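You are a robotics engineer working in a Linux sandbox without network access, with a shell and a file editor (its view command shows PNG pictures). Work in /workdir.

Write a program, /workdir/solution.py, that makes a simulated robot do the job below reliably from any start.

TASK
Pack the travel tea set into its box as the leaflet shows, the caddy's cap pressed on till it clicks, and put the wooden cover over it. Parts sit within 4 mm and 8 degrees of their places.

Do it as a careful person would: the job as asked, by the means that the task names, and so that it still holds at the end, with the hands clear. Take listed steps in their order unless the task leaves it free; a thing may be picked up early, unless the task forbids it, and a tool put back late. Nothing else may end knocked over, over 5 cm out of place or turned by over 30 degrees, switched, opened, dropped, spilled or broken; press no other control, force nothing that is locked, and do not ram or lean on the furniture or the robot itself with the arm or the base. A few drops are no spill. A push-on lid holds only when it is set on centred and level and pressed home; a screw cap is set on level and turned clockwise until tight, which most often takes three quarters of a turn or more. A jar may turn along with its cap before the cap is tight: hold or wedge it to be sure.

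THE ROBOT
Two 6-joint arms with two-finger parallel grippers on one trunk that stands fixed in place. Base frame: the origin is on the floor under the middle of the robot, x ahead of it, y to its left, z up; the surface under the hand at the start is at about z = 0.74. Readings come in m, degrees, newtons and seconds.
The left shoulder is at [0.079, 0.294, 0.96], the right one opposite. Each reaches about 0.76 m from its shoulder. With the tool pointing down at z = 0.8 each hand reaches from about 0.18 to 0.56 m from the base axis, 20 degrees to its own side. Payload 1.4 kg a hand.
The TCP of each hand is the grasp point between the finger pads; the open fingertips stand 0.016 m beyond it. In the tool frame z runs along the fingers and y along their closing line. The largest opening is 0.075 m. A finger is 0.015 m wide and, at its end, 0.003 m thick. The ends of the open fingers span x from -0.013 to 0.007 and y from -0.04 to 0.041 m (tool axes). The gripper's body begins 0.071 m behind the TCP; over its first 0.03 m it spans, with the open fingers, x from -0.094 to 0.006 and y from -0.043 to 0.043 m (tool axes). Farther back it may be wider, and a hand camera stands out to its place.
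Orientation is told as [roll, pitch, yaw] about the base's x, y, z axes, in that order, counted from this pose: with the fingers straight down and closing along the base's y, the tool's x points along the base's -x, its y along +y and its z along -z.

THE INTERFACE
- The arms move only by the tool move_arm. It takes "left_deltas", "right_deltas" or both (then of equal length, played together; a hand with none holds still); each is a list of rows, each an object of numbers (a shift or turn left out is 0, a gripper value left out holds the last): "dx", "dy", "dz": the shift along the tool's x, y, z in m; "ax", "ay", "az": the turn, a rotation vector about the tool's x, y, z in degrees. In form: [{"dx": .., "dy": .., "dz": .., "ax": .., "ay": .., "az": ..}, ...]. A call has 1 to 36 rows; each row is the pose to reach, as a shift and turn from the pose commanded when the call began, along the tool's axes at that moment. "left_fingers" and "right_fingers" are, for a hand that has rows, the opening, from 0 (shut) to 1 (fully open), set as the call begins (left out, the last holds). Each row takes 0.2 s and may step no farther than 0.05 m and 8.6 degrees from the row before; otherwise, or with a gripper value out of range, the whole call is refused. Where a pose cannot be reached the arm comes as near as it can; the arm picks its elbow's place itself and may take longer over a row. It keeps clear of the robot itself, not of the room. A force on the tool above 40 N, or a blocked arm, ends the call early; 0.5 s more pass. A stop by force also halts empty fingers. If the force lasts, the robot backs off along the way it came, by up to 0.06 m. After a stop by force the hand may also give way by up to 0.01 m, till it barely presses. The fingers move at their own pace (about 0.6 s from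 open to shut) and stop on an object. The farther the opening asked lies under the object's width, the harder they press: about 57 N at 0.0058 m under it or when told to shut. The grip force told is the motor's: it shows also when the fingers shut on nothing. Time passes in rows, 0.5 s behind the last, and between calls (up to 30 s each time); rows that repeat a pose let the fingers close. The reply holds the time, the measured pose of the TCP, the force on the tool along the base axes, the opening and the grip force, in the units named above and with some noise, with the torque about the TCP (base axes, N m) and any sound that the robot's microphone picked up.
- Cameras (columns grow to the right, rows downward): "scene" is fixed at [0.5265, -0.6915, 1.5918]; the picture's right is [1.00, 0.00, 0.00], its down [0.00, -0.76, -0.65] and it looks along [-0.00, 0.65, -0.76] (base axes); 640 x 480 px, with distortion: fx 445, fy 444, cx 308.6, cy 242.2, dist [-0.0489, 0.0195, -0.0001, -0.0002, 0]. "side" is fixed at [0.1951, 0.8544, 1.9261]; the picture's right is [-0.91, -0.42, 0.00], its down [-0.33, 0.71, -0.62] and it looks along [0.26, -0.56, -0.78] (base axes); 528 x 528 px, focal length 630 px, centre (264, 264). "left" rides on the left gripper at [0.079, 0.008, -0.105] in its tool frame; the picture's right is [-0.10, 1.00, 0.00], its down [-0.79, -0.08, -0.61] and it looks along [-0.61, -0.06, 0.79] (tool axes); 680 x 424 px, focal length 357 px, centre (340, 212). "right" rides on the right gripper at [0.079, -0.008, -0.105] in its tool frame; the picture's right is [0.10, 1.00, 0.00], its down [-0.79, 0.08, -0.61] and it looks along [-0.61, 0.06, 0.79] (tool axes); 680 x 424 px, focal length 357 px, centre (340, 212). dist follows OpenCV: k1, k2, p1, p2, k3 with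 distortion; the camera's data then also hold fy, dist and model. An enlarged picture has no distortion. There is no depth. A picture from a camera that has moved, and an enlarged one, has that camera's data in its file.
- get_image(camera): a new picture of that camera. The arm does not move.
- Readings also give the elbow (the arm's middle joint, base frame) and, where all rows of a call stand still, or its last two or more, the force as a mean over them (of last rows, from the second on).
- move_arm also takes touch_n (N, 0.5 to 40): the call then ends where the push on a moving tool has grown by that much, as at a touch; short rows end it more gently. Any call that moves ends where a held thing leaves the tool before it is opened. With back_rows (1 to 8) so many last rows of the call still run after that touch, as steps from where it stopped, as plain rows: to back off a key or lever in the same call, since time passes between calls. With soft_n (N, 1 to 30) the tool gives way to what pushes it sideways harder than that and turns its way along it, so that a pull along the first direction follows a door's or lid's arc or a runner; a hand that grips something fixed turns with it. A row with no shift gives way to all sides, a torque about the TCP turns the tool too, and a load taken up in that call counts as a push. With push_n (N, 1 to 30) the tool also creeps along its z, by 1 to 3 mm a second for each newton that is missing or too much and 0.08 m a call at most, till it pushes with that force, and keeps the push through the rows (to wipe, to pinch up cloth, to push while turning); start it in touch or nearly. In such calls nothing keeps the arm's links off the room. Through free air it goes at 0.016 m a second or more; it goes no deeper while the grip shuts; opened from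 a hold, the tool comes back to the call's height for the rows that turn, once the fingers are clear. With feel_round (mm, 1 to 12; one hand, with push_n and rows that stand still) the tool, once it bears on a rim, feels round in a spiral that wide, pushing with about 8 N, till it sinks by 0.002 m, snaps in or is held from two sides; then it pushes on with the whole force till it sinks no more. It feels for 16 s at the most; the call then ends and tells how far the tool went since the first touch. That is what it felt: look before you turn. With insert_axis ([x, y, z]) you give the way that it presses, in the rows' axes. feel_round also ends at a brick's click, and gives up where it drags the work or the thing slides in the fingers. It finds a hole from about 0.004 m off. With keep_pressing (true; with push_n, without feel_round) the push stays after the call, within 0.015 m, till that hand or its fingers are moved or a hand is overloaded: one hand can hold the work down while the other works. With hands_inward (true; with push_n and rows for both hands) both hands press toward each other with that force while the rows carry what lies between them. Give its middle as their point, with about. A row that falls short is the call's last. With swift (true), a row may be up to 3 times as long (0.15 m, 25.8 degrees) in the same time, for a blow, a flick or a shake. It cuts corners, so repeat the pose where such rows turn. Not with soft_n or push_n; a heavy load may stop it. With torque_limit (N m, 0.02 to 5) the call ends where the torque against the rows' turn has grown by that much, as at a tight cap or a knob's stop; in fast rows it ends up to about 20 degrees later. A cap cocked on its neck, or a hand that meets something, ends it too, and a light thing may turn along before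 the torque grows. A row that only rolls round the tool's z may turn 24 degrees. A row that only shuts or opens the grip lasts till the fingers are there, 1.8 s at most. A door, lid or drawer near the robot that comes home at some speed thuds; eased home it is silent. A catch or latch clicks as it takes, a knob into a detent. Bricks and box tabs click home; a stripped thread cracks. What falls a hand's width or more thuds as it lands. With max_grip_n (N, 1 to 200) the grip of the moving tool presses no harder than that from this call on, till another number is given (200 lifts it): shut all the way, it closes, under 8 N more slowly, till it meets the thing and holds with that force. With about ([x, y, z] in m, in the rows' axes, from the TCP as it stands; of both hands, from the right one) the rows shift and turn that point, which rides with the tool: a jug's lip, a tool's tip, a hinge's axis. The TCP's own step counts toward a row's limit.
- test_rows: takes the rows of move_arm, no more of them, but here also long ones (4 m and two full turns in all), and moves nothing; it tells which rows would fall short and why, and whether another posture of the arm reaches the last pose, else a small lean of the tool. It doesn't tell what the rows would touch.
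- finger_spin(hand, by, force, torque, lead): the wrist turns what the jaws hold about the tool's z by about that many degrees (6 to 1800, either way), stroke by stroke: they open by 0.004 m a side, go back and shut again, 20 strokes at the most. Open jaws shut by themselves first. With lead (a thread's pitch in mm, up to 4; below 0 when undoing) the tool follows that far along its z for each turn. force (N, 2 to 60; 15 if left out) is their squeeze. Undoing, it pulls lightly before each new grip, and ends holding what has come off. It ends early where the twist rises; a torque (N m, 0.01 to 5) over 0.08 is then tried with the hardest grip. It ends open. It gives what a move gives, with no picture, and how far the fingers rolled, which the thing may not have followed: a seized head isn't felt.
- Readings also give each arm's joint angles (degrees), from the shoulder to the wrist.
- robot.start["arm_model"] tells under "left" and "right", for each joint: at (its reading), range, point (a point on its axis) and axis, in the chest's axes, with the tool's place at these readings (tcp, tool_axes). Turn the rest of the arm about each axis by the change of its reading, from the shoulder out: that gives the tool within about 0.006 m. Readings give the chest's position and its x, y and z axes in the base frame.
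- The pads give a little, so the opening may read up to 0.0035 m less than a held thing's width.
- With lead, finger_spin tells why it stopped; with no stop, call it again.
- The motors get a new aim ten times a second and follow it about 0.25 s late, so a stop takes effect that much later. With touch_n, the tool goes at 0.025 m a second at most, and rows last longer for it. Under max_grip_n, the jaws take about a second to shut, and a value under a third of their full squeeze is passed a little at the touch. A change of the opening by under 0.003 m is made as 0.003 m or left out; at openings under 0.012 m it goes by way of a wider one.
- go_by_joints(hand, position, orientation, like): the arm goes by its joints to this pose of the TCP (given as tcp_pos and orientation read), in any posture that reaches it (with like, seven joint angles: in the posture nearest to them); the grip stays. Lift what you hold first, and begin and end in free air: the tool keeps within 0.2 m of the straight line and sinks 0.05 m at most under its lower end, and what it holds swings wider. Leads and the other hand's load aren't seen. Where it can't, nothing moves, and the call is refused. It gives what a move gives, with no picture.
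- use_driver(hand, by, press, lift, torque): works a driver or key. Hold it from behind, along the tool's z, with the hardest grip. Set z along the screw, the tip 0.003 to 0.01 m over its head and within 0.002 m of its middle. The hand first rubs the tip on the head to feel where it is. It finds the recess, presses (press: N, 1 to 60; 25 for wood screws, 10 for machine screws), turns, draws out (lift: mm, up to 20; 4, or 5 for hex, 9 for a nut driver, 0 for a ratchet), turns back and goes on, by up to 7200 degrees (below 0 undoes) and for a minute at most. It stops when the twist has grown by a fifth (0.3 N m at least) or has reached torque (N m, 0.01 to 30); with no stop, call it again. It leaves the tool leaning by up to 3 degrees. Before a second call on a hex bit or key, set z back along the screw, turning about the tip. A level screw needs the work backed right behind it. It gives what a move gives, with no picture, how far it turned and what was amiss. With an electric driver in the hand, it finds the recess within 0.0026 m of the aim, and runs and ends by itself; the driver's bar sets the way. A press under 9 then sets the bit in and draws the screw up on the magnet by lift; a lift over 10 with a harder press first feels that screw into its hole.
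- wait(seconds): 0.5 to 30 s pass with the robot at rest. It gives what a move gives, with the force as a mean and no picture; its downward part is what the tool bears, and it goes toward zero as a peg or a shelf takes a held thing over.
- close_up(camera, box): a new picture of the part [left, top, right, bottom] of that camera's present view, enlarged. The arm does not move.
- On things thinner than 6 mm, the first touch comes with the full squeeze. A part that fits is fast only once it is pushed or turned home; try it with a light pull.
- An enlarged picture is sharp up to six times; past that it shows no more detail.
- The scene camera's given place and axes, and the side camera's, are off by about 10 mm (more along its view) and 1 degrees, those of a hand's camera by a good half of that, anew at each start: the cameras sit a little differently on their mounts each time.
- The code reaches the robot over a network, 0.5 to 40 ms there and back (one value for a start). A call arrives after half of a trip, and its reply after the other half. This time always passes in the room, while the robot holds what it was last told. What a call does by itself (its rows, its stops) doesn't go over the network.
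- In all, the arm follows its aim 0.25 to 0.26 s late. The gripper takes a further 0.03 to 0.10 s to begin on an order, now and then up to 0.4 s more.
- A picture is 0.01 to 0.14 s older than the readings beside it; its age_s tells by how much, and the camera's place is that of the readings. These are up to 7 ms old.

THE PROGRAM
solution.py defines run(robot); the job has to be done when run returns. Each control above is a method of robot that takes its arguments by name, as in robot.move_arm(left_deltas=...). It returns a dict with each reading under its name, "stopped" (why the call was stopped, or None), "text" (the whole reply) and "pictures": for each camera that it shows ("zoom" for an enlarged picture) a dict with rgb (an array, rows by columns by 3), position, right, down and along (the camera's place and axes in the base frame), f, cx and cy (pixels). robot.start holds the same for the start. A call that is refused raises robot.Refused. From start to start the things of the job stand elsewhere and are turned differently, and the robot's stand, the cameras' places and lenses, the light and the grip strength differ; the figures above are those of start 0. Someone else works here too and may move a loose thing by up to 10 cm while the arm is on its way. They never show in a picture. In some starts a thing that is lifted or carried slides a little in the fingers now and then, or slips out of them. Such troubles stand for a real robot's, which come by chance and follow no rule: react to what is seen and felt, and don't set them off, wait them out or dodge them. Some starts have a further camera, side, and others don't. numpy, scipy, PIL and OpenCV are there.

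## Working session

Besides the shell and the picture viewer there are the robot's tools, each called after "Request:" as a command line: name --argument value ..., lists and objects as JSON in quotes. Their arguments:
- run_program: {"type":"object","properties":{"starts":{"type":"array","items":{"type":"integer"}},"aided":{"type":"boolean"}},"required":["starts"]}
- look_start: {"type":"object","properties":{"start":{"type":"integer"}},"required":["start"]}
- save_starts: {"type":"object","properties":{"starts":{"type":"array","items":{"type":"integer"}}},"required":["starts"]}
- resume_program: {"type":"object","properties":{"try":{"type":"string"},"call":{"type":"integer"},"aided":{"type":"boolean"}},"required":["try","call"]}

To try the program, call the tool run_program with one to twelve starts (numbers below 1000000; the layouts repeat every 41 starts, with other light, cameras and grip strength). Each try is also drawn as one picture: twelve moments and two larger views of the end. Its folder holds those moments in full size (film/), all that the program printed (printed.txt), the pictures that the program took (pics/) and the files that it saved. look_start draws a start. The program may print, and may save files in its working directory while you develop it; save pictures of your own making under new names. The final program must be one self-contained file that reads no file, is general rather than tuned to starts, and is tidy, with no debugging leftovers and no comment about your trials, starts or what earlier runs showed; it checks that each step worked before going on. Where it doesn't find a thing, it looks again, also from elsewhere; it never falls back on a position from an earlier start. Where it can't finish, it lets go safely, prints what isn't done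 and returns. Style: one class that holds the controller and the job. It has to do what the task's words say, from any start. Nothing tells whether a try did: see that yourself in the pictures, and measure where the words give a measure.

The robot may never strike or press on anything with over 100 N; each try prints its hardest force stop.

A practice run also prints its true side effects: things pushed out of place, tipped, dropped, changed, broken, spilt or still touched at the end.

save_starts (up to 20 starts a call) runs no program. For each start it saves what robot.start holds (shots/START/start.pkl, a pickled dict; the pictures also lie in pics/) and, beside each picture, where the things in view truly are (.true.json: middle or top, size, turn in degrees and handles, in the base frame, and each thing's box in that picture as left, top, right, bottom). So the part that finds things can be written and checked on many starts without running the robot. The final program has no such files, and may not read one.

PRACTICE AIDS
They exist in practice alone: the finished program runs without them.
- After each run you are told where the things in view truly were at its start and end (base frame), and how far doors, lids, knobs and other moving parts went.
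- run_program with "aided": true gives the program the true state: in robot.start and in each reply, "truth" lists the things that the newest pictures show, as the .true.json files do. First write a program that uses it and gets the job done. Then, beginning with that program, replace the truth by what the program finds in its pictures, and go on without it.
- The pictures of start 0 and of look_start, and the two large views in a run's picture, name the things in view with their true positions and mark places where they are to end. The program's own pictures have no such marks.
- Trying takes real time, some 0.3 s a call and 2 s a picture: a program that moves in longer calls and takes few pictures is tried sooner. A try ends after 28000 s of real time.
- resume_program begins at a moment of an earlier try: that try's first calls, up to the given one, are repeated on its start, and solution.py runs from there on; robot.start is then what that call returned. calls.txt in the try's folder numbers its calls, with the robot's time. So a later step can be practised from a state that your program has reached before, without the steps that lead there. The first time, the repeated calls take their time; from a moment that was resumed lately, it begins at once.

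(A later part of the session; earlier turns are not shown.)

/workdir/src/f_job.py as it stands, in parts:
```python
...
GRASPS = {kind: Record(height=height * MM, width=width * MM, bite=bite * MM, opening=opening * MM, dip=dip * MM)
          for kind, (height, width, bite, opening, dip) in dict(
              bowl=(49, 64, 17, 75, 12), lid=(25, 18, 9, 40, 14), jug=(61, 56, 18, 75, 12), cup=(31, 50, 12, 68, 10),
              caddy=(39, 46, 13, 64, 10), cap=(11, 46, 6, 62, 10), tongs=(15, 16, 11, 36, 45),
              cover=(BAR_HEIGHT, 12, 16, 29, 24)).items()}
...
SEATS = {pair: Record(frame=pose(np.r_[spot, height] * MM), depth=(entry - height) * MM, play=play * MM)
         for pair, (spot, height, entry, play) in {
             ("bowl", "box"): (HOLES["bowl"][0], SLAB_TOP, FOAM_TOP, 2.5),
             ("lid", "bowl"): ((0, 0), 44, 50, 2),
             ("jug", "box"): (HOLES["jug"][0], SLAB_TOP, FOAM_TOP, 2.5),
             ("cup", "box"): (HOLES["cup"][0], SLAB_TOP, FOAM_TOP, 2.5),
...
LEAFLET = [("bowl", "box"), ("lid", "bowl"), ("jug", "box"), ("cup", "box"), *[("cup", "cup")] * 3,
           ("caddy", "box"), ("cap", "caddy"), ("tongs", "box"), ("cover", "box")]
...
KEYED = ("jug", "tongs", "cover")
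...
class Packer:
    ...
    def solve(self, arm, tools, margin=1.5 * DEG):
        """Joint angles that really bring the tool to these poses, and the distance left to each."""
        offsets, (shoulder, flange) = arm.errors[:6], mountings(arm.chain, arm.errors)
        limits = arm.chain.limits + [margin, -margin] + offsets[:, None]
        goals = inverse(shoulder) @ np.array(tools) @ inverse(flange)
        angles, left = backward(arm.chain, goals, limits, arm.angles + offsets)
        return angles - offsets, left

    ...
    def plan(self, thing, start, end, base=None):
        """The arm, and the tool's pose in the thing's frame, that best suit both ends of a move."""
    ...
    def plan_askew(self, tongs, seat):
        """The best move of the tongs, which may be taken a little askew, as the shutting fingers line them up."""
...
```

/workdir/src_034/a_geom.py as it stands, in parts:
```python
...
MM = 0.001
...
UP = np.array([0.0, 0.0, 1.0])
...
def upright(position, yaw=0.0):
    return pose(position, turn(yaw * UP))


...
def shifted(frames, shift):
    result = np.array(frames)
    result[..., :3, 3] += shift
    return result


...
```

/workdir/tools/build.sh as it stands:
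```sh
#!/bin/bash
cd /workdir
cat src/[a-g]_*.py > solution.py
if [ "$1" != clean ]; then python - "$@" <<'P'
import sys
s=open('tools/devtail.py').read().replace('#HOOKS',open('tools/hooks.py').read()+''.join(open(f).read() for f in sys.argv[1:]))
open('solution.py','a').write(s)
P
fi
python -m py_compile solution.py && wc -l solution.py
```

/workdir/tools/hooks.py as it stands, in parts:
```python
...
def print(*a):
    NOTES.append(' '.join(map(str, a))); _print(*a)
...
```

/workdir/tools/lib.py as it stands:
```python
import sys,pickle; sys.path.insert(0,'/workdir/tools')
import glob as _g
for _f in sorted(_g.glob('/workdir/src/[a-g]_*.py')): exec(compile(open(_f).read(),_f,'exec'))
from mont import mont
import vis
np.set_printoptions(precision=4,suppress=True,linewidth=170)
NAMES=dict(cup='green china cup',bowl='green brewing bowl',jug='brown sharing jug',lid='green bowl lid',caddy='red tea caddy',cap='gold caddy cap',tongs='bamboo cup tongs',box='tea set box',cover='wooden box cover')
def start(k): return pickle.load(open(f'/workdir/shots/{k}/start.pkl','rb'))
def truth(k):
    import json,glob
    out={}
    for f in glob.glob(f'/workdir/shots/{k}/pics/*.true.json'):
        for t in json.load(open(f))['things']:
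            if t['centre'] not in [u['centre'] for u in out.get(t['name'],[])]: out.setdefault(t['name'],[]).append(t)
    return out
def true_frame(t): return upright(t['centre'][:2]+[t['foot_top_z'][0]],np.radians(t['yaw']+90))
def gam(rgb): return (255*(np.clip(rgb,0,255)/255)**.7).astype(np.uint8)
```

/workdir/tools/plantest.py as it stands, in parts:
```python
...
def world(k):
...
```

```bash
cd /workdir/tools; cat > plantest3.py <<'E'
from plantest import *
for k in map(int,sys.argv[1:]):
    try: p=world(k)
    except Exception as e: print(k,'no data',e); continue
    packed=dict(box=p.box); out=[]
    for kind,b in LEAFLET[:-1]:
        base=packed[b]; th=min([t for t in p.things if t.kind==kind and not t.base],key=lambda t:np.linalg.norm(t.frame[:2,3]-base.frame[:2,3]))
        seat=base.frame@SEATS[kind,b].frame
        if kind in KEYED:
            pl=p.plan_askew(th,seat) if kind=='tongs' else p.plan(th,th.frame,seat,base)
            if pl.merit:
                hold=pl.hold
                if kind=='tongs':
                    closing=hold[:3,1]; hold=upright((0,0,0),-np.arctan(closing[1]/closing[0]))@hold
                h=SEATS[kind,b].depth+0.012+GRASPS[kind].dip
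                r=p.solve(pl.arm,[shifted(seat@hold,(h+e)*UP) for e in (0,0.015,0.03)])[1]/MM
                out.append(f"{kind}:{pl.arm.hand[0]} {pl.merit:.0f} {r.round(1)}")
            else: out.append(kind+' none')
        th.frame=seat; th.base=base; packed[kind]=th
    print(k,' '.join(out),flush=True)
E
nproc; (for g in "0 1 2 3 4 5 6 7 8 9" "10 11 12 13 14 15 16 17 18 19" "20 21 22 23 24 25 26 27 28 29" "30 31 32 33 34 35 36 37 38 39 40"; do OMP_NUM_THREADS=1 python plantest3.py $g & done; wait) | sort -n
```

```text
2
0 jug:l 121 [0. 0. 0.] tongs:r 121 [0. 0. 0.]
1 jug:l 121 [0. 0. 0.] tongs:r 116 [0. 0. 0.]
2 jug:l 119 [0. 0. 0.] tongs:r 121 [0. 0. 0.]
3 jug:l 123 [0. 0. 0.] tongs:r 122 [0. 0. 0.]
4 jug:l 122 [0. 0. 0.] tongs:r 121 [0. 0. 0.]
5 jug:l 122 [0. 0. 0.] tongs:r 121 [0. 0. 0.]
6 jug:l 123 [0. 0. 0.] tongs:r 121 [0. 0. 0.]
7 jug:l 111 [0. 0. 0.] tongs:r 120 [0. 0. 0.]
8 jug:l 121 [0. 0. 0.] tongs:r 121 [0. 0. 0.]
9 jug:l 123 [0. 0. 0.] tongs:r 121 [0. 0. 0.]
10 jug:l 121 [0. 0. 0.] tongs:r 120 [0. 0. 0.]
11 jug:l 72 [0. 0. 0.] tongs:r 121 [0. 0. 0.]
12 jug:l 121 [0. 0. 0.] tongs:r 121 [0. 0. 0.]
13 jug:l 121 [0. 0. 0.] tongs:r 121 [0. 0. 0.]
14 jug:l 123 [0. 0. 0.] tongs:r 121 [0. 0. 0.]
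15 jug:l 95 [0. 0. 0.] tongs:r 121 [0. 0. 0.]
16 jug:l 122 [0. 0. 0.] tongs:r 121 [0. 0. 0.]
17 jug:l 121 [0. 0. 0.] tongs:r 116 [0. 0. 0.]
18 jug:l 94 [0. 0. 0.] tongs:r 121 [0. 0. 0.]
19 jug:l 121 [0. 0. 0.] tongs:r 121 [0. 0. 0.]
20 jug:l 121 [0. 0. 0.] tongs:r 121 [0. 0. 0.]
21 jug:l 122 [0. 0. 0.] tongs:r 121 [0. 0. 0.]
22 jug:l 121 [0. 0. 0.] tongs:r 121 [0. 0. 0.]
23 jug:l 121 [0. 0. 0.] tongs:r 121 [0. 0. 0.]
24 jug:l 121 [0. 0. 0.] tongs:r 116 [0. 0. 0.]
25 jug:l 123 [0. 0. 0.] tongs:r 121 [0. 0. 0.]
26 jug:l 123 [0. 0. 0.] tongs:r 122 [0. 0. 0.]
27 jug:l 121 [0. 0. 0.] tongs:r 121 [0. 0. 0.]
28 jug:l 122 [0. 0. 0.] tongs:r 121 [0. 0. 0.]
29 jug:l 122 [0. 0. 0.] tongs:r 121 [0. 0. 0.]
30 jug:l 121 [0. 0. 0.] tongs:r 121 [0. 0. 0.]
31 jug:l 123 [0. 0. 0.] tongs:r 122 [0. 0. 0.]
32 jug:l 122 [0. 0. 0.] tongs:r 122 [0. 0. 0.]
33 jug:l 121 [0. 0. 0.] tongs:r 121 [0. 0. 0.]
34 jug:l 122 [0. 0. 0.] tongs:r 121 [0. 0. 0.]
35 jug:l 121 [0. 0. 0.] tongs:r 121 [0. 0. 0.]
36 jug:l 123 [0. 0. 0.] tongs:r 122 [0. 0. 0.]
37 jug:l 95 [0. 0. 0.] tongs:r 121 [0. 0. 0.]
38 jug:l 121 [0. 0. 0.] tongs:r 121 [0. 0. 0.]
39 jug:l 123 [0. 0. 0.] tongs:r 122 [0. 0. 0.]
40 no data [Errno 2] No such file or directory: '/workdir/shots/40/start.pkl'
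```

```bash
cd /workdir; tools/build.sh clean; awk 'length>120' solution.py | wc -l; grep -n -i -E "truth|pickle|open\(|imwrite|\.save|start [0-9]" solution.py; cp solution.py /tmp/clean_041.py; rm -rf src_041; cp -r src src_041; sed -n 1,40p solution.py
```

```text
1671 solution.py
0
"""Packs the travel tea set into its box and puts the cover over it.

The hand cameras do the measuring: edge models of the fingers, the box and the
parts are fitted to their pictures.  Views of the box calibrate the arms; each
part is then picked and set down under the eye of the hand that carries it.
Poses are 4 x 4 matrices in the base frame, in metres.
"""
from contextlib import suppress
from types import SimpleNamespace as Record

import cv2
import numpy as np
from scipy.optimize import least_squares
from scipy.spatial.distance import cdist
from scipy.spatial.transform import Rotation

MM = 0.001
DEG = np.pi / 180
UP = np.array([0.0, 0.0, 1.0])


# ---------------------------------------------------------------- geometry

def turn(vector):
    return Rotation.from_rotvec(vector).as_matrix()


def turn_vector(matrix):
    return Rotation.from_matrix(matrix).as_rotvec()


def pose(position=(0, 0, 0), rotation=np.eye(3)):
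    result = np.eye(4)
    result[:3, :3], result[:3, 3] = rotation, position
    return result


def upright(position, yaw=0.0):
    return pose(position, turn(yaw * UP))
```

Request:
run_program --starts '[81,85,113,118,119,121,93,630,641,652,663,674]'

```text
start 81: the program ran to its end; ended at 549 s after 291 calls; force stops 0; side effects: none; picture: runs/041_start81/film.png
truly, at the start (base frame, m): tea set box middle [0.46, 0.04, 0.756], turned -90.0 degrees; green brewing bowl middle [0.52, -0.349, 0.769], turned 4.0 degrees; green bowl lid middle [0.503, 0.35, 0.758], turned 2.0 degrees; brown sharing jug middle [0.496, 0.441, 0.775], turned -88.0 degrees; green china cup middle [0.503, 0.258, 0.76], turned 2.0 degrees; green china cup middle [0.406, 0.436, 0.76], turned 2.0 degrees; green china cup middle [0.407, 0.346, 0.76], turned 2.0 degrees; green china cup middle [0.413, 0.256, 0.76], turned 2.0 degrees; red tea caddy middle [0.5, -0.168, 0.774], turned 4.0 degrees; bamboo cup tongs middle [0.422, -0.266, 0.752], turned -82.0 degrees; wooden box cover middle [0.659, 0.048, 0.801], turned -91.0 degrees; gold caddy cap middle [0.508, -0.254, 0.752], turned 4.0 degrees; striped towel middle [0.484, -0.531, 0.755], its own corners [[0.614, -0.496, 0.741], [0.363, -0.429, 0.741], [0.366, -0.636, 0.741], [0.618, -0.623, 0.744]], 34% lying open; cream tea tray middle [0.477, -0.262, 0.747], turned -86.0 degrees; cream tea tray middle [0.467, 0.348, 0.747], turned -88.0 degrees; green t-shirt middle [0.523, 0.668, 0.746], its own corners (two of the hem, then the upper outer ends) [[0.681, 0.717, 0.749], [0.68, 0.624, 0.747], [0.578, 0.57, 0.75], [0.578, 0.767, 0.737]], the middle of its top edge [0.706, 0.671, 0.742], 27% lying open
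truly, at the end (base frame, m): tea set box middle [0.46, 0.04, 0.756], turned -90.0 degrees; green brewing bowl middle [0.502, 0.119, 0.777], turned 56.0 degrees; green bowl lid middle [0.502, 0.118, 0.81], turned -22.0 degrees; brown sharing jug middle [0.499, 0.04, 0.783], turned -89.0 degrees; green china cup middle [0.417, 0.121, 0.768], turned -17.0 degrees; green china cup middle [0.416, 0.122, 0.798], turned -50.0 degrees; green china cup middle [0.416, 0.121, 0.788], turned -27.0 degrees; green china cup middle [0.416, 0.122, 0.778], turned -23.0 degrees; red tea caddy middle [0.499, -0.043, 0.782], turned 15.0 degrees; bamboo cup tongs middle [0.413, 0.004, 0.774], turned -90.0 degrees; wooden box cover middle [0.461, 0.039, 0.813], turned -90.0 degrees; gold caddy cap middle [0.499, -0.043, 0.811], turned 25.0 degrees; striped towel middle [0.484, -0.531, 0.755], its own corners [[0.614, -0.496, 0.741], [0.363, -0.429, 0.741], [0.366, -0.636, 0.741], [0.618, -0.623, 0.744]], 34% lying open; cream tea tray middle [0.467, 0.348, 0.747], turned -88.0 degrees; cream tea tray middle [0.477, -0.262, 0.747], turned -86.0 degrees; green t-shirt middle [0.523, 0.668, 0.746], its own corners (two of the hem, then the upper outer ends) [[0.681, 0.717, 0.749], [0.68, 0.624, 0.747], [0.578, 0.57, 0.75], [0.578, 0.767, 0.737]], the middle of its top edge [0.706, 0.671, 0.742], 27% lying open

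start 85: the program ran to its end; ended at 536 s after 285 calls; force stops 0; side effects: none; picture: runs/041_start85/film.png
truly, at the start (base frame, m): tea set box middle [0.46, 0.04, 0.756], turned -90.0 degrees; green brewing bowl middle [0.511, -0.344, 0.769], turned 0.0 degrees; green bowl lid middle [0.507, 0.334, 0.758], turned 2.0 degrees; brown sharing jug middle [0.5, 0.426, 0.775], turned -88.0 degrees; green china cup middle [0.506, 0.242, 0.76], turned 2.0 degrees; green china cup middle [0.41, 0.421, 0.76], turned 2.0 degrees; green china cup middle [0.411, 0.331, 0.76], turned 2.0 degrees; green china cup middle [0.415, 0.241, 0.76], turned 2.0 degrees; red tea caddy middle [0.505, -0.162, 0.774], turned 0.0 degrees; bamboo cup tongs middle [0.42, -0.254, 0.752], turned -86.0 degrees; wooden box cover middle [0.67, 0.04, 0.801], turned -90.0 degrees; gold caddy cap middle [0.507, -0.249, 0.752], turned 0.0 degrees; striped towel middle [0.484, -0.531, 0.755], its own corners [[0.614, -0.496, 0.741], [0.363, -0.429, 0.741], [0.366, -0.636, 0.741], [0.618, -0.623, 0.744]], 34% lying open; cream tea tray middle [0.475, -0.254, 0.747], turned -90.0 degrees; cream tea tray middle [0.471, 0.333, 0.747], turned -88.0 degrees
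truly, at the end (base frame, m): tea set box middle [0.46, 0.04, 0.756], turned -90.0 degrees; green brewing bowl middle [0.499, 0.117, 0.777], turned 54.0 degrees; green bowl lid middle [0.499, 0.117, 0.81], turned -25.0 degrees; brown sharing jug middle [0.498, 0.039, 0.783], turned -89.0 degrees; green china cup middle [0.415, 0.121, 0.778], turned -29.0 degrees; green china cup middle [0.417, 0.121, 0.798], turned -52.0 degrees; green china cup middle [0.416, 0.121, 0.788], turned -30.0 degrees; green china cup middle [0.415, 0.122, 0.768], turned -9.0 degrees; red tea caddy middle [0.501, -0.043, 0.782], turned 12.0 degrees; bamboo cup tongs middle [0.415, 0.003, 0.774], turned -90.0 degrees; wooden box cover middle [0.461, 0.04, 0.813], turned -90.0 degrees; gold caddy cap middle [0.501, -0.043, 0.811], turned 26.0 degrees; striped towel middle [0.484, -0.531, 0.755], its own corners [[0.614, -0.496, 0.741], [0.363, -0.429, 0.741], [0.366, -0.636, 0.741], [0.618, -0.623, 0.744]], 34% lying open; cream tea tray middle [0.471, 0.333, 0.747], turned -88.0 degrees; cream tea tray middle [0.475, -0.253, 0.747], turned -90.0 degrees; green t-shirt middle [0.523, 0.668, 0.746], its own corners (two of the hem, then the upper outer ends) [[0.681, 0.717, 0.749], [0.68, 0.624, 0.749], [0.578, 0.57, 0.75], [0.578, 0.767, 0.737]], the middle of its top edge [0.706, 0.671, 0.742], 27% lying open

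start 113: the program ran to its end; ended at 532 s after 280 calls; force stops 0; side effects: none; picture: runs/041_start113/film.png
truly, at the start (base frame, m): tea set box middle [0.468, 0.055, 0.756], turned -91.0 degrees; green brewing bowl middle [0.504, -0.353, 0.769], turned 0.0 degrees; green bowl lid middle [0.502, 0.368, 0.758], turned 9.0 degrees; brown sharing jug middle [0.483, 0.458, 0.775], turned -81.0 degrees; green china cup middle [0.513, 0.277, 0.76], turned 9.0 degrees; green china cup middle [0.395, 0.441, 0.76], turned 9.0 degrees; green china cup middle [0.408, 0.352, 0.76], turned 9.0 degrees; green china cup middle [0.424, 0.264, 0.76], turned 9.0 degrees; red tea caddy middle [0.5, -0.171, 0.774], turned 0.0 degrees; bamboo cup tongs middle [0.414, -0.263, 0.752], turned -86.0 degrees; wooden box cover middle [0.683, 0.042, 0.801], turned -89.0 degrees; gold caddy cap middle [0.501, -0.258, 0.752], turned 0.0 degrees; cream tea tray middle [0.467, 0.362, 0.747], turned -81.0 degrees; cream tea tray middle [0.469, -0.263, 0.747], turned -90.0 degrees
truly, at the end (base frame, m): tea set box middle [0.468, 0.055, 0.756], turned -91.0 degrees; green brewing bowl middle [0.511, 0.134, 0.777], turned 48.0 degrees; green bowl lid middle [0.511, 0.133, 0.81], turned -27.0 degrees; brown sharing jug middle [0.507, 0.053, 0.783], turned -90.0 degrees; green china cup middle [0.424, 0.138, 0.778], turned -21.0 degrees; green china cup middle [0.425, 0.137, 0.798], turned -32.0 degrees; green china cup middle [0.424, 0.137, 0.788], turned -20.0 degrees; green china cup middle [0.425, 0.138, 0.768], turned -8.0 degrees; red tea caddy middle [0.507, -0.029, 0.782], turned 16.0 degrees; bamboo cup tongs middle [0.421, 0.02, 0.774], turned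 -91.0 degrees; wooden box cover middle [0.466, 0.055, 0.813], turned -91.0 degrees; gold caddy cap middle [0.507, -0.029, 0.811], turned 25.0 degrees; cream tea tray middle [0.467, 0.362, 0.747], turned -81.0 degrees; striped towel middle [0.484, -0.531, 0.755], its own corners [[0.614, -0.496, 0.741], [0.363, -0.429, 0.741], [0.366, -0.636, 0.741], [0.618, -0.623, 0.744]], 34% lying open; cream tea tray middle [0.469, -0.263, 0.747], turned -90.0 degrees; green t-shirt middle [0.523, 0.668, 0.746], its own corners (two of the hem, then the upper outer ends) [[0.681, 0.717, 0.749], [0.68, 0.624, 0.749], [0.578, 0.57, 0.75], [0.578, 0.767, 0.737]], the middle of its top edge [0.706, 0.671, 0.742], 27% lying open

start 118: the program ran to its end; ended at 524 s after 279 calls; force stops 0; side effects: none; picture: runs/041_start118/film.png
truly, at the start (base frame, m): tea set box middle [0.459, 0.046, 0.756], turned -94.0 degrees; green brewing bowl middle [0.506, -0.355, 0.769], turned 0.0 degrees; green bowl lid middle [0.507, 0.351, 0.758], turned -2.0 degrees; brown sharing jug middle [0.507, 0.443, 0.775], turned -92.0 degrees; green china cup middle [0.5, 0.259, 0.76], turned -2.0 degrees; green china cup middle [0.417, 0.445, 0.76], turned -2.0 degrees; green china cup middle [0.411, 0.355, 0.76], turned -2.0 degrees; green china cup middle [0.41, 0.265, 0.76], turned -2.0 degrees; red tea caddy middle [0.5, -0.173, 0.774], turned 0.0 degrees; bamboo cup tongs middle [0.415, -0.265, 0.752], turned -86.0 degrees; wooden box cover middle [0.685, 0.031, 0.801], turned -87.0 degrees; gold caddy cap middle [0.502, -0.26, 0.752], turned 0.0 degrees; cream tea tray middle [0.471, 0.352, 0.747], turned -92.0 degrees; cream tea tray middle [0.47, -0.265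, 0.747], turned -90.0 degrees
truly, at the end (base frame, m): tea set box middle [0.459, 0.046, 0.756], turned -94.0 degrees; green brewing bowl middle [0.502, 0.119, 0.777], turned 56.0 degrees; green bowl lid middle [0.503, 0.12, 0.81], turned -31.0 degrees; brown sharing jug middle [0.499, 0.041, 0.783], turned -93.0 degrees; green china cup middle [0.422, 0.13, 0.768], turned -22.0 degrees; green china cup middle [0.422, 0.13, 0.798], turned -49.0 degrees; green china cup middle [0.422, 0.131, 0.788], turned -35.0 degrees; green china cup middle [0.422, 0.13, 0.778], turned -35.0 degrees; red tea caddy middle [0.493, -0.038, 0.782], turned -3.0 degrees; wooden box cover middle [0.458, 0.045, 0.813], turned -94.0 degrees; striped towel middle [0.484, -0.531, 0.755], its own corners [[0.614, -0.496, 0.741], [0.363, -0.429, 0.741], [0.366, -0.636, 0.741], [0.618, -0.623, 0.744]], 34% lying open; cream tea tray middle [0.471, 0.352, 0.747], turned -92.0 degrees; cream tea tray middle [0.47, -0.264, 0.747], turned -90.0 degrees; green t-shirt middle [0.523, 0.668, 0.746], its own corners (two of the hem, then the upper outer ends) [[0.681, 0.717, 0.749], [0.68, 0.624, 0.747], [0.578, 0.57, 0.75], [0.578, 0.767, 0.737]], the middle of its top edge [0.706, 0.671, 0.742], 27% lying open

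start 119: the program ran to its end; ended at 797 s after 411 calls; force stops 0; side effects: none; picture: runs/041_start119/film.png
truly, at the start (base frame, m): tea set box middle [0.472, -0.168, 0.756], turned -91.0 degrees; green brewing bowl middle [0.506, -0.555, 0.769], turned 0.0 degrees; green bowl lid middle [0.501, 0.138, 0.758], turned 2.0 degrees; brown sharing jug middle [0.494, 0.23, 0.775], turned -88.0 degrees; green china cup middle [0.501, 0.046, 0.76], turned 2.0 degrees; green china cup middle [0.404, 0.224, 0.76], turned 2.0 degrees; green china cup middle [0.406, 0.134, 0.76], turned 2.0 degrees; green china cup middle [0.411, 0.045, 0.76], turned 2.0 degrees; red tea caddy middle [0.5, -0.373, 0.774], turned 0.0 degrees; bamboo cup tongs middle [0.415, -0.465, 0.752], turned -86.0 degrees; wooden box cover middle [0.698, -0.186, 0.801], turned -89.0 degrees; gold caddy cap middle [0.502, -0.46, 0.752], turned 0.0 degrees; green t-shirt middle [0.523, 0.468, 0.746], its own corners (two of the hem, then the upper outer ends) [[0.681, 0.517, 0.749], [0.68, 0.424, 0.75], [0.578, 0.37, 0.75], [0.578, 0.567, 0.737]], the middle of its top edge [0.706, 0.471, 0.742], 27% lying open; cream tea tray middle [0.47, -0.465, 0.747], turned -90.0 degrees; cream tea tray middle [0.465, 0.137, 0.747], turned -88.0 degrees
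truly, at the end (base frame, m): tea set box middle [0.472, -0.168, 0.756], turned -91.0 degrees; green brewing bowl middle [0.513, -0.093, 0.777], turned 53.0 degrees; green bowl lid middle [0.512, -0.093, 0.81], turned -35.0 degrees; brown sharing jug middle [0.511, -0.172, 0.783], turned -90.0 degrees; green china cup middle [0.429, -0.084, 0.768], turned -4.0 degrees; green china cup middle [0.428, -0.084, 0.798], turned -40.0 degrees; green china cup middle [0.428, -0.084, 0.788], turned -17.0 degrees; green china cup middle [0.428, -0.084, 0.778], turned -5.0 degrees; red tea caddy middle [0.51, -0.252, 0.782], turned 18.0 degrees; bamboo cup tongs middle [0.427, -0.202, 0.774], turned -91.0 degrees; wooden box cover middle [0.472, -0.169, 0.813], turned -91.0 degrees; gold caddy cap middle [0.51, -0.252, 0.811], turned 30.0 degrees; cream tea tray middle [0.47, -0.465, 0.747], turned -90.0 degrees; green t-shirt middle [0.523, 0.468, 0.746], its own corners (two of the hem, then the upper outer ends) [[0.681, 0.517, 0.749], [0.68, 0.424, 0.75], [0.578, 0.37, 0.75], [0.578, 0.567, 0.737]], the middle of its top edge [0.706, 0.471, 0.742], 27% lying open; striped towel middle [0.484, -0.731, 0.755], its own corners [[0.614, -0.696, 0.741], [0.363, -0.629, 0.741], [0.366, -0.836, 0.741], [0.618, -0.823, 0.744]], 34% lying open; cream tea tray middle [0.465, 0.137, 0.747], turned -88.0 degrees
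Trying again, as the jug doesn't sit in its place.
Trying again, as the tongs doesn't go into its place.

start 121: the program ran to its end; ended at 559 s after 296 calls; force stops 0; side effects: none; picture: runs/041_start121/film.png
truly, at the start (base frame, m): tea set box middle [0.46, 0.04, 0.756], turned -90.0 degrees; green brewing bowl middle [0.508, -0.355, 0.769], turned 2.0 degrees; green bowl lid middle [0.504, 0.355, 0.758], turned -2.0 degrees; brown sharing jug middle [0.504, 0.447, 0.775], turned -92.0 degrees; green china cup middle [0.497, 0.263, 0.76], turned -2.0 degrees; green china cup middle [0.414, 0.448, 0.76], turned -2.0 degrees; green china cup middle [0.408, 0.359, 0.76], turned -2.0 degrees; green china cup middle [0.407, 0.269, 0.76], turned -2.0 degrees; red tea caddy middle [0.496, -0.173, 0.774], turned 2.0 degrees; bamboo cup tongs middle [0.414, -0.268, 0.752], turned -84.0 degrees; wooden box cover middle [0.675, 0.051, 0.801], turned -92.0 degrees; gold caddy cap middle [0.501, -0.26, 0.752], turned 2.0 degrees; cream tea tray middle [0.468, 0.356, 0.747], turned -92.0 degrees; cream tea tray middle [0.469, -0.266, 0.747], turned -88.0 degrees
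truly, at the end (base frame, m): tea set box middle [0.46, 0.04, 0.756], turned -90.0 degrees; green brewing bowl middle [0.5, 0.117, 0.777], turned 55.0 degrees; green bowl lid middle [0.5, 0.116, 0.81], turned -28.0 degrees; brown sharing jug middle [0.498, 0.039, 0.783], turned -90.0 degrees; green china cup middle [0.416, 0.124, 0.768], turned -26.0 degrees; green china cup middle [0.416, 0.123, 0.798], turned -49.0 degrees; green china cup middle [0.417, 0.123, 0.788], turned -38.0 degrees; green china cup middle [0.416, 0.123, 0.778], turned -26.0 degrees; red tea caddy middle [0.501, -0.043, 0.782], turned 12.0 degrees; bamboo cup tongs middle [0.415, 0.003, 0.774], turned -90.0 degrees; wooden box cover middle [0.46, 0.04, 0.813], turned -90.0 degrees; gold caddy cap middle [0.501, -0.043, 0.811], turned 18.0 degrees; striped towel middle [0.484, -0.531, 0.755], its own corners [[0.614, -0.496, 0.741], [0.363, -0.429, 0.741], [0.366, -0.636, 0.741], [0.618, -0.623, 0.744]], 34% lying open; cream tea tray middle [0.468, 0.356, 0.747], turned -92.0 degrees; cream tea tray middle [0.469, -0.266, 0.747], turned -88.0 degrees; green t-shirt middle [0.523, 0.668, 0.746], its own corners (two of the hem, then the upper outer ends) [[0.681, 0.717, 0.749], [0.68, 0.624, 0.747], [0.578, 0.57, 0.75], [0.578, 0.767, 0.737]], the middle of its top edge [0.706, 0.671, 0.742], 27% lying open

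start 93: the program ran to its end; ended at 625 s after 317 calls; force stops 0; side effects: none; picture: runs/041_start93/film.png
truly, at the start (base frame, m): tea set box middle [0.51, -0.16, 0.756], turned -90.0 degrees; green brewing bowl middle [0.567, -0.544, 0.769], turned 2.0 degrees; green bowl lid middle [0.558, 0.146, 0.758], turned -1.0 degrees; brown sharing jug middle [0.555, 0.238, 0.775], turned -91.0 degrees; green china cup middle [0.552, 0.054, 0.76], turned -1.0 degrees; green china cup middle [0.465, 0.237, 0.76], turned -1.0 degrees; green china cup middle [0.462, 0.147, 0.76], turned -1.0 degrees; green china cup middle [0.462, 0.057, 0.76], turned -1.0 degrees; red tea caddy middle [0.554, -0.362, 0.774], turned 2.0 degrees; bamboo cup tongs middle [0.472, -0.457, 0.752], turned -84.0 degrees; wooden box cover middle [0.709, -0.15, 0.801], turned -92.0 degrees; gold caddy cap middle [0.559, -0.449, 0.752], turned 2.0 degrees; green t-shirt middle [0.573, 0.468, 0.746], its own corners (two of the hem, then the upper outer ends) [[0.731, 0.517, 0.749], [0.73, 0.424, 0.747], [0.628, 0.37, 0.75], [0.628, 0.567, 0.737]], the middle of its top edge [0.756, 0.471, 0.742], 27% lying open; cream tea tray middle [0.527, -0.455, 0.747], turned -88.0 degrees; cream tea tray middle [0.522, 0.146, 0.747], turned -91.0 degrees
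truly, at the end (base frame, m): tea set box middle [0.51, -0.16, 0.756], turned -90.0 degrees; green brewing bowl middle [0.551, -0.083, 0.777], turned 56.0 degrees; green bowl lid middle [0.55, -0.082, 0.81], turned -20.0 degrees; brown sharing jug middle [0.549, -0.162, 0.783], turned -88.0 degrees; green china cup middle [0.467, -0.079, 0.768], turned -22.0 degrees; green china cup middle [0.468, -0.079, 0.798], turned -31.0 degrees; green china cup middle [0.468, -0.079, 0.788], turned -21.0 degrees; green china cup middle [0.468, -0.078, 0.778], turned 1.0 degrees; red tea caddy middle [0.55, -0.243, 0.782], turned 22.0 degrees; bamboo cup tongs middle [0.462, -0.196, 0.774], turned -90.0 degrees; wooden box cover middle [0.511, -0.16, 0.813], turned -90.0 degrees; gold caddy cap middle [0.55, -0.243, 0.811], turned 21.0 degrees; cream tea tray middle [0.527, -0.455, 0.747], turned -88.0 degrees; green t-shirt middle [0.573, 0.468, 0.746], its own corners (two of the hem, then the upper outer ends) [[0.731, 0.517, 0.749], [0.73, 0.424, 0.747], [0.628, 0.37, 0.75], [0.628, 0.567, 0.737]], the middle of its top edge [0.756, 0.471, 0.742], 27% lying open; striped towel middle [0.534, -0.731, 0.755], its own corners [[0.664, -0.696, 0.741], [0.413, -0.629, 0.741], [0.416, -0.836, 0.741], [0.668, -0.823, 0.744]], 34% lying open; cream tea tray middle [0.522, 0.146, 0.747], turned -91.0 degrees

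start 630: the program ran to its end; ended at 572 s after 292 calls; force stops 0; side effects: none; picture: runs/041_start630/film.png
truly, at the start (base frame, m): tea set box middle [0.465, -0.168, 0.756], turned -89.0 degrees; green brewing bowl middle [0.506, -0.555, 0.769], turned 0.0 degrees; green bowl lid middle [0.507, 0.133, 0.758], turned 1.0 degrees; brown sharing jug middle [0.502, 0.225, 0.775], turned -89.0 degrees; green china cup middle [0.504, 0.041, 0.76], turned 1.0 degrees; green china cup middle [0.413, 0.222, 0.76], turned 1.0 degrees; green china cup middle [0.411, 0.132, 0.76], turned 1.0 degrees; green china cup middle [0.414, 0.042, 0.76], turned 1.0 degrees; red tea caddy middle [0.5, -0.373, 0.774], turned 0.0 degrees; bamboo cup tongs middle [0.415, -0.465, 0.752], turned -86.0 degrees; wooden box cover middle [0.696, -0.16, 0.801], turned -93.0 degrees; gold caddy cap middle [0.502, -0.46, 0.752], turned 0.0 degrees; cream tea tray middle [0.471, 0.132, 0.747], turned -89.0 degrees; cream tea tray middle [0.47, -0.465, 0.747], turned -90.0 degrees
truly, at the end (base frame, m): tea set box middle [0.465, -0.168, 0.756], turned -89.0 degrees; green brewing bowl middle [0.503, -0.091, 0.777], turned 58.0 degrees; green bowl lid middle [0.503, -0.09, 0.81], turned -41.0 degrees; brown sharing jug middle [0.503, -0.168, 0.783], turned -87.0 degrees; green china cup middle [0.421, -0.089, 0.768], turned -4.0 degrees; green china cup middle [0.422, -0.088, 0.798], turned -41.0 degrees; green china cup middle [0.421, -0.088, 0.788], turned -28.0 degrees; green china cup middle [0.422, -0.088, 0.778], turned -3.0 degrees; red tea caddy middle [0.505, -0.25, 0.782], turned 12.0 degrees; bamboo cup tongs middle [0.418, -0.206, 0.774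], turned -89.0 degrees; wooden box cover middle [0.467, -0.168, 0.813], turned -89.0 degrees; gold caddy cap middle [0.506, -0.25, 0.811], turned 22.0 degrees; cream tea tray middle [0.47, -0.465, 0.747], turned -90.0 degrees; green t-shirt middle [0.523, 0.468, 0.746], its own corners (two of the hem, then the upper outer ends) [[0.681, 0.517, 0.749], [0.68, 0.424, 0.749], [0.578, 0.37, 0.75], [0.578, 0.567, 0.737]], the middle of its top edge [0.706, 0.471, 0.742], 27% lying open; striped towel middle [0.484, -0.731, 0.755], its own corners [[0.614, -0.696, 0.741], [0.363, -0.629, 0.741], [0.366, -0.836, 0.741], [0.618, -0.823, 0.744]], 34% lying open; cream tea tray middle [0.471, 0.132, 0.747], turned -89.0 degrees

start 641: the program ran to its end; ended at 545 s after 287 calls; force stops 0; side effects: none; picture: runs/041_start641/film.png
truly, at the start (base frame, m): tea set box middle [0.46, 0.031, 0.756], turned -87.0 degrees; green brewing bowl middle [0.506, -0.355, 0.769], turned 0.0 degrees; green bowl lid middle [0.505, 0.354, 0.758], turned 6.0 degrees; brown sharing jug middle [0.49, 0.445, 0.775], turned -84.0 degrees; green china cup middle [0.511, 0.262, 0.76], turned 6.0 degrees; green china cup middle [0.401, 0.433, 0.76], turned 6.0 degrees; green china cup middle [0.409, 0.343, 0.76], turned 6.0 degrees; green china cup middle [0.421, 0.254, 0.76], turned 6.0 degrees; red tea caddy middle [0.5, -0.173, 0.774], turned 0.0 degrees; bamboo cup tongs middle [0.415, -0.265, 0.752], turned -86.0 degrees; wooden box cover middle [0.668, 0.029, 0.801], turned -92.0 degrees; gold caddy cap middle [0.502, -0.26, 0.752], turned 0.0 degrees; cream tea tray middle [0.469, 0.35, 0.747], turned -84.0 degrees; cream tea tray middle [0.47, -0.265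, 0.747], turned -90.0 degrees
truly, at the end (base frame, m): tea set box middle [0.461, 0.031, 0.756], turned -87.0 degrees; green brewing bowl middle [0.496, 0.111, 0.777], turned 55.0 degrees; green bowl lid middle [0.496, 0.111, 0.81], turned -27.0 degrees; brown sharing jug middle [0.499, 0.033, 0.783], turned -87.0 degrees; green china cup middle [0.415, 0.11, 0.778], turned -17.0 degrees; green china cup middle [0.415, 0.11, 0.798], turned -47.0 degrees; green china cup middle [0.416, 0.11, 0.788], turned -35.0 degrees; green china cup middle [0.415, 0.11, 0.768], turned -18.0 degrees; red tea caddy middle [0.505, -0.049, 0.782], turned 7.0 degrees; bamboo cup tongs middle [0.414, -0.008, 0.774], turned -87.0 degrees; wooden box cover middle [0.461, 0.031, 0.813], turned -87.0 degrees; gold caddy cap middle [0.505, -0.049, 0.811], turned 29.0 degrees; striped towel middle [0.484, -0.531, 0.755], its own corners [[0.614, -0.496, 0.741], [0.363, -0.429, 0.741], [0.366, -0.636, 0.741], [0.618, -0.623, 0.744]], 34% lying open; cream tea tray middle [0.469, 0.35, 0.747], turned -84.0 degrees; cream tea tray middle [0.47, -0.265, 0.747], turned -90.0 degrees; green t-shirt middle [0.523, 0.668, 0.746], its own corners (two of the hem, then the upper outer ends) [[0.681, 0.717, 0.749], [0.68, 0.624, 0.749], [0.578, 0.57, 0.75], [0.578, 0.767, 0.737]], the middle of its top edge [0.706, 0.671, 0.742], 27% lying open

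start 652: the program ran to its end; ended at 598 s after 307 calls; force stops 0; side effects: none; picture: runs/041_start652/film.png
truly, at the start (base frame, m): tea set box middle [0.472, -0.168, 0.756], turned -91.0 degrees; green brewing bowl middle [0.506, -0.555, 0.769], turned 0.0 degrees; green bowl lid middle [0.501, 0.138, 0.758], turned 2.0 degrees; brown sharing jug middle [0.494, 0.23, 0.775], turned -88.0 degrees; green china cup middle [0.501, 0.046, 0.76], turned 2.0 degrees; green china cup middle [0.404, 0.224, 0.76], turned 2.0 degrees; green china cup middle [0.406, 0.134, 0.76], turned 2.0 degrees; green china cup middle [0.411, 0.045, 0.76], turned 2.0 degrees; red tea caddy middle [0.5, -0.373, 0.774], turned 0.0 degrees; bamboo cup tongs middle [0.415, -0.465, 0.752], turned -86.0 degrees; wooden box cover middle [0.698, -0.186, 0.801], turned -89.0 degrees; gold caddy cap middle [0.502, -0.46, 0.752], turned 0.0 degrees; cream tea tray middle [0.47, -0.465, 0.747], turned -90.0 degrees; green t-shirt middle [0.523, 0.468, 0.746], its own corners (two of the hem, then the upper outer ends) [[0.681, 0.517, 0.749], [0.68, 0.424, 0.75], [0.578, 0.37, 0.75], [0.578, 0.567, 0.737]], the middle of its top edge [0.706, 0.471, 0.742], 27% lying open; cream tea tray middle [0.465, 0.137, 0.747], turned -88.0 degrees
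truly, at the end (base frame, m): tea set box middle [0.472, -0.168, 0.756], turned -91.0 degrees; green brewing bowl middle [0.514, -0.091, 0.777], turned 63.0 degrees; green bowl lid middle [0.515, -0.091, 0.81], turned -35.0 degrees; brown sharing jug middle [0.51, -0.172, 0.783], turned -90.0 degrees; green china cup middle [0.43, -0.085, 0.768], turned -11.0 degrees; green china cup middle [0.432, -0.084, 0.798], turned -32.0 degrees; green china cup middle [0.431, -0.084, 0.788], turned -24.0 degrees; green china cup middle [0.431, -0.084, 0.778], turned -5.0 degrees; red tea caddy middle [0.51, -0.252, 0.782], turned 19.0 degrees; bamboo cup tongs middle [0.425, -0.202, 0.774], turned -91.0 degrees; wooden box cover middle [0.472, -0.169, 0.813], turned -91.0 degrees; gold caddy cap middle [0.51, -0.252, 0.811], turned 21.0 degrees; cream tea tray middle [0.47, -0.465, 0.747], turned -90.0 degrees; green t-shirt middle [0.523, 0.468, 0.746], its own corners (two of the hem, then the upper outer ends) [[0.681, 0.517, 0.749], [0.68, 0.424, 0.75], [0.578, 0.37, 0.75], [0.578, 0.567, 0.737]], the middle of its top edge [0.706, 0.471, 0.742], 27% lying open; striped towel middle [0.484, -0.731, 0.755], its own corners [[0.614, -0.696, 0.741], [0.363, -0.629, 0.741], [0.366, -0.836, 0.741], [0.618, -0.823, 0.744]], 34% lying open; cream tea tray middle [0.465, 0.137, 0.747], turned -88.0 degrees
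Trying again, as the bowl isn't where it was.

start 663: the program ran to its end; ended at 596 s after 310 calls; force stops 0; side effects: none; picture: runs/041_start663/film.png
truly, at the start (base frame, m): tea set box middle [0.508, -0.112, 0.756], turned -89.0 degrees; green brewing bowl middle [0.553, -0.508, 0.769], turned -1.0 degrees; green bowl lid middle [0.555, 0.198, 0.758], turned 4.0 degrees; brown sharing jug middle [0.545, 0.289, 0.775], turned -86.0 degrees; green china cup middle [0.556, 0.106, 0.76], turned 4.0 degrees; green china cup middle [0.455, 0.282, 0.76], turned 4.0 degrees; green china cup middle [0.459, 0.192, 0.76], turned 4.0 degrees; green china cup middle [0.466, 0.102, 0.76], turned 4.0 degrees; red tea caddy middle [0.55, -0.326, 0.774], turned -1.0 degrees; bamboo cup tongs middle [0.463, -0.416, 0.752], turned -87.0 degrees; wooden box cover middle [0.74, -0.111, 0.801], turned -97.0 degrees; gold caddy cap middle [0.55, -0.413, 0.752], turned -1.0 degrees; cream tea tray middle [0.518, -0.418, 0.747], turned -91.0 degrees; green t-shirt middle [0.573, 0.518, 0.746], its own corners (two of the hem, then the upper outer ends) [[0.731, 0.567, 0.749], [0.73, 0.474, 0.747], [0.628, 0.42, 0.75], [0.628, 0.617, 0.737]], the middle of its top edge [0.756, 0.521, 0.742], 27% lying open; striped towel middle [0.534, -0.681, 0.755], its own corners [[0.664, -0.646, 0.741], [0.413, -0.579, 0.741], [0.416, -0.786, 0.741], [0.668, -0.773, 0.744]], 34% lying open; cream tea tray middle [0.519, 0.196, 0.747], turned -86.0 degrees
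truly, at the end (base frame, m): tea set box middle [0.508, -0.112, 0.756], turned -89.0 degrees; green brewing bowl middle [0.549, -0.032, 0.777], turned 47.0 degrees; green bowl lid middle [0.55, -0.033, 0.81], turned -24.0 degrees; brown sharing jug middle [0.548, -0.112, 0.783], turned -89.0 degrees; green china cup middle [0.467, -0.032, 0.778], turned -15.0 degrees; green china cup middle [0.466, -0.032, 0.798], turned -39.0 degrees; green china cup middle [0.466, -0.032, 0.788], turned -24.0 degrees; green china cup middle [0.467, -0.031, 0.768], turned -10.0 degrees; red tea caddy middle [0.548, -0.194, 0.782], turned 18.0 degrees; bamboo cup tongs middle [0.464, -0.146, 0.774], turned -89.0 degrees; wooden box cover middle [0.509, -0.111, 0.813], turned -89.0 degrees; gold caddy cap middle [0.548, -0.194, 0.811], turned 24.0 degrees; cream tea tray middle [0.518, -0.418, 0.747], turned -91.0 degrees; green t-shirt middle [0.573, 0.518, 0.746], its own corners (two of the hem, then the upper outer ends) [[0.731, 0.567, 0.749], [0.73, 0.474, 0.747], [0.628, 0.42, 0.75], [0.628, 0.617, 0.737]], the middle of its top edge [0.756, 0.521, 0.742], 27% lying open; striped towel middle [0.534, -0.681, 0.755], its own corners [[0.664, -0.646, 0.741], [0.413, -0.579, 0.741], [0.416, -0.786, 0.741], [0.668, -0.773, 0.744]], 34% lying open; cream tea tray middle [0.519, 0.195, 0.747], turned -86.0 degrees

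start 674: the program ran to its end; ended at 592 s after 307 calls; force stops 0; side effects: none; picture: runs/041_start674/film.png
truly, at the start (base frame, m): tea set box middle [0.511, -0.118, 0.756], turned -93.0 degrees; green brewing bowl middle [0.556, -0.505, 0.769], turned 0.0 degrees; green bowl lid middle [0.556, 0.193, 0.758], turned -1.0 degrees; brown sharing jug middle [0.553, 0.285, 0.775], turned -91.0 degrees; green china cup middle [0.55, 0.101, 0.76], turned -1.0 degrees; green china cup middle [0.463, 0.284, 0.76], turned -1.0 degrees; green china cup middle [0.46, 0.194, 0.76], turned -1.0 degrees; green china cup middle [0.46, 0.104, 0.76], turned -1.0 degrees; red tea caddy middle [0.55, -0.323, 0.774], turned 0.0 degrees; bamboo cup tongs middle [0.465, -0.415, 0.752], turned -86.0 degrees; wooden box cover middle [0.75, -0.142, 0.801], turned -85.0 degrees; gold caddy cap middle [0.552, -0.41, 0.752], turned 0.0 degrees; cream tea tray middle [0.52, -0.415, 0.747], turned -90.0 degrees; green t-shirt middle [0.573, 0.518, 0.746], its own corners (two of the hem, then the upper outer ends) [[0.731, 0.567, 0.749], [0.73, 0.474, 0.75], [0.628, 0.42, 0.75], [0.628, 0.617, 0.737]], the middle of its top edge [0.756, 0.521, 0.742], 27% lying open; cream tea tray middle [0.52, 0.193, 0.747], turned -91.0 degrees
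truly, at the end (base frame, m): tea set box middle [0.511, -0.118, 0.756], turned -93.0 degrees; green brewing bowl middle [0.556, -0.042, 0.777], turned 50.0 degrees; green bowl lid middle [0.555, -0.043, 0.81], turned -31.0 degrees; brown sharing jug middle [0.55, -0.123, 0.783], turned -93.0 degrees; green china cup middle [0.473, -0.034, 0.768], turned -20.0 degrees; green china cup middle [0.473, -0.034, 0.798], turned -42.0 degrees; green china cup middle [0.472, -0.033, 0.788], turned -29.0 degrees; green china cup middle [0.473, -0.033, 0.778], turned -20.0 degrees; red tea caddy middle [0.547, -0.203, 0.782], turned 16.0 degrees; bamboo cup tongs middle [0.463, -0.151, 0.774], turned -93.0 degrees; wooden box cover middle [0.511, -0.117, 0.813], turned -93.0 degrees; gold caddy cap middle [0.547, -0.203, 0.811], turned 23.0 degrees; cream tea tray middle [0.52, -0.415, 0.747], turned -90.0 degrees; green t-shirt middle [0.573, 0.518, 0.746], its own corners (two of the hem, then the upper outer ends) [[0.731, 0.567, 0.749], [0.73, 0.474, 0.75], [0.628, 0.42, 0.75], [0.628, 0.617, 0.737]], the middle of its top edge [0.756, 0.521, 0.742], 27% lying open; striped towel middle [0.534, -0.681, 0.755], its own corners [[0.664, -0.646, 0.741], [0.413, -0.579, 0.741], [0.416, -0.786, 0.741], [0.668, -0.773, 0.744]], 34% lying open; cream tea tray middle [0.52, 0.193, 0.747], turned -91.0 degrees
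Trying again, as the jug isn't where it was.
```

```bash
cd /workdir; ls runs/041_start118 runs/041_start118/film; ls runs/041_start118/pics | tail -30; cat runs/041_start119/printed.txt; head -c 600 runs/041_start119/calls.txt
```

```text
runs/041_start118:
calls.txt
film
film.png
pics
printed.txt
solution.py

runs/041_start118/film:
00_0s.png
01_31s.png
02_59s.png
03_76s.png
04_109s.png
05_146s.png
06_188s.png
07_235s.png
08_291s.png
09_347s.png
10_433s.png
11_524s.png
281_right.json
281_right.png
283_right.json
283_right.png
286_right.json
286_right.png
289_right.json
289_right.png
292_right.json
292_right.png
293_right.json
293_right.png
295_right.json
295_right.png
297_zoom.json
297_zoom.png
299_left.json
299_left.png
301_left.json
301_left.png
307_left.json
307_left.png
309_zoom.json
309_zoom.png
311_zoom.json
311_zoom.png
313_zoom.json
313_zoom.png
318_zoom.json
318_zoom.png
Trying again, as the jug doesn't sit in its place.
Trying again, as the tongs doesn't go into its place.
1 3.2 s move_arm
2 7.6 s move_arm
3 12.6 s move_arm
4 12.6 s get_image
5 18.7 s move_arm
6 18.7 s get_image
7 21.8 s move_arm
8 21.8 s get_image
9 25.2 s move_arm
10 25.2 s get_image
11 27.9 s move_arm
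12 27.9 s get_image
13 30.6 s move_arm
14 30.6 s get_image
15 35.7 s move_arm
16 35.8 s get_image
17 42.1 s move_arm
18 45.7 s move_arm
19 45.7 s get_image
20 49.4 s move_arm
21 49.4 s get_image
22 52.6 s move_arm
23 52.6 s get_image
24 55.9 s move_arm
25 55.9 s get_image
26 59.3 s move_arm
27 59.4 s get_image
28 62.1 s move_arm
29 62.1 s get_image
30 67.1 s move_arm
31 67.1 s get_image
32 70.5 
```

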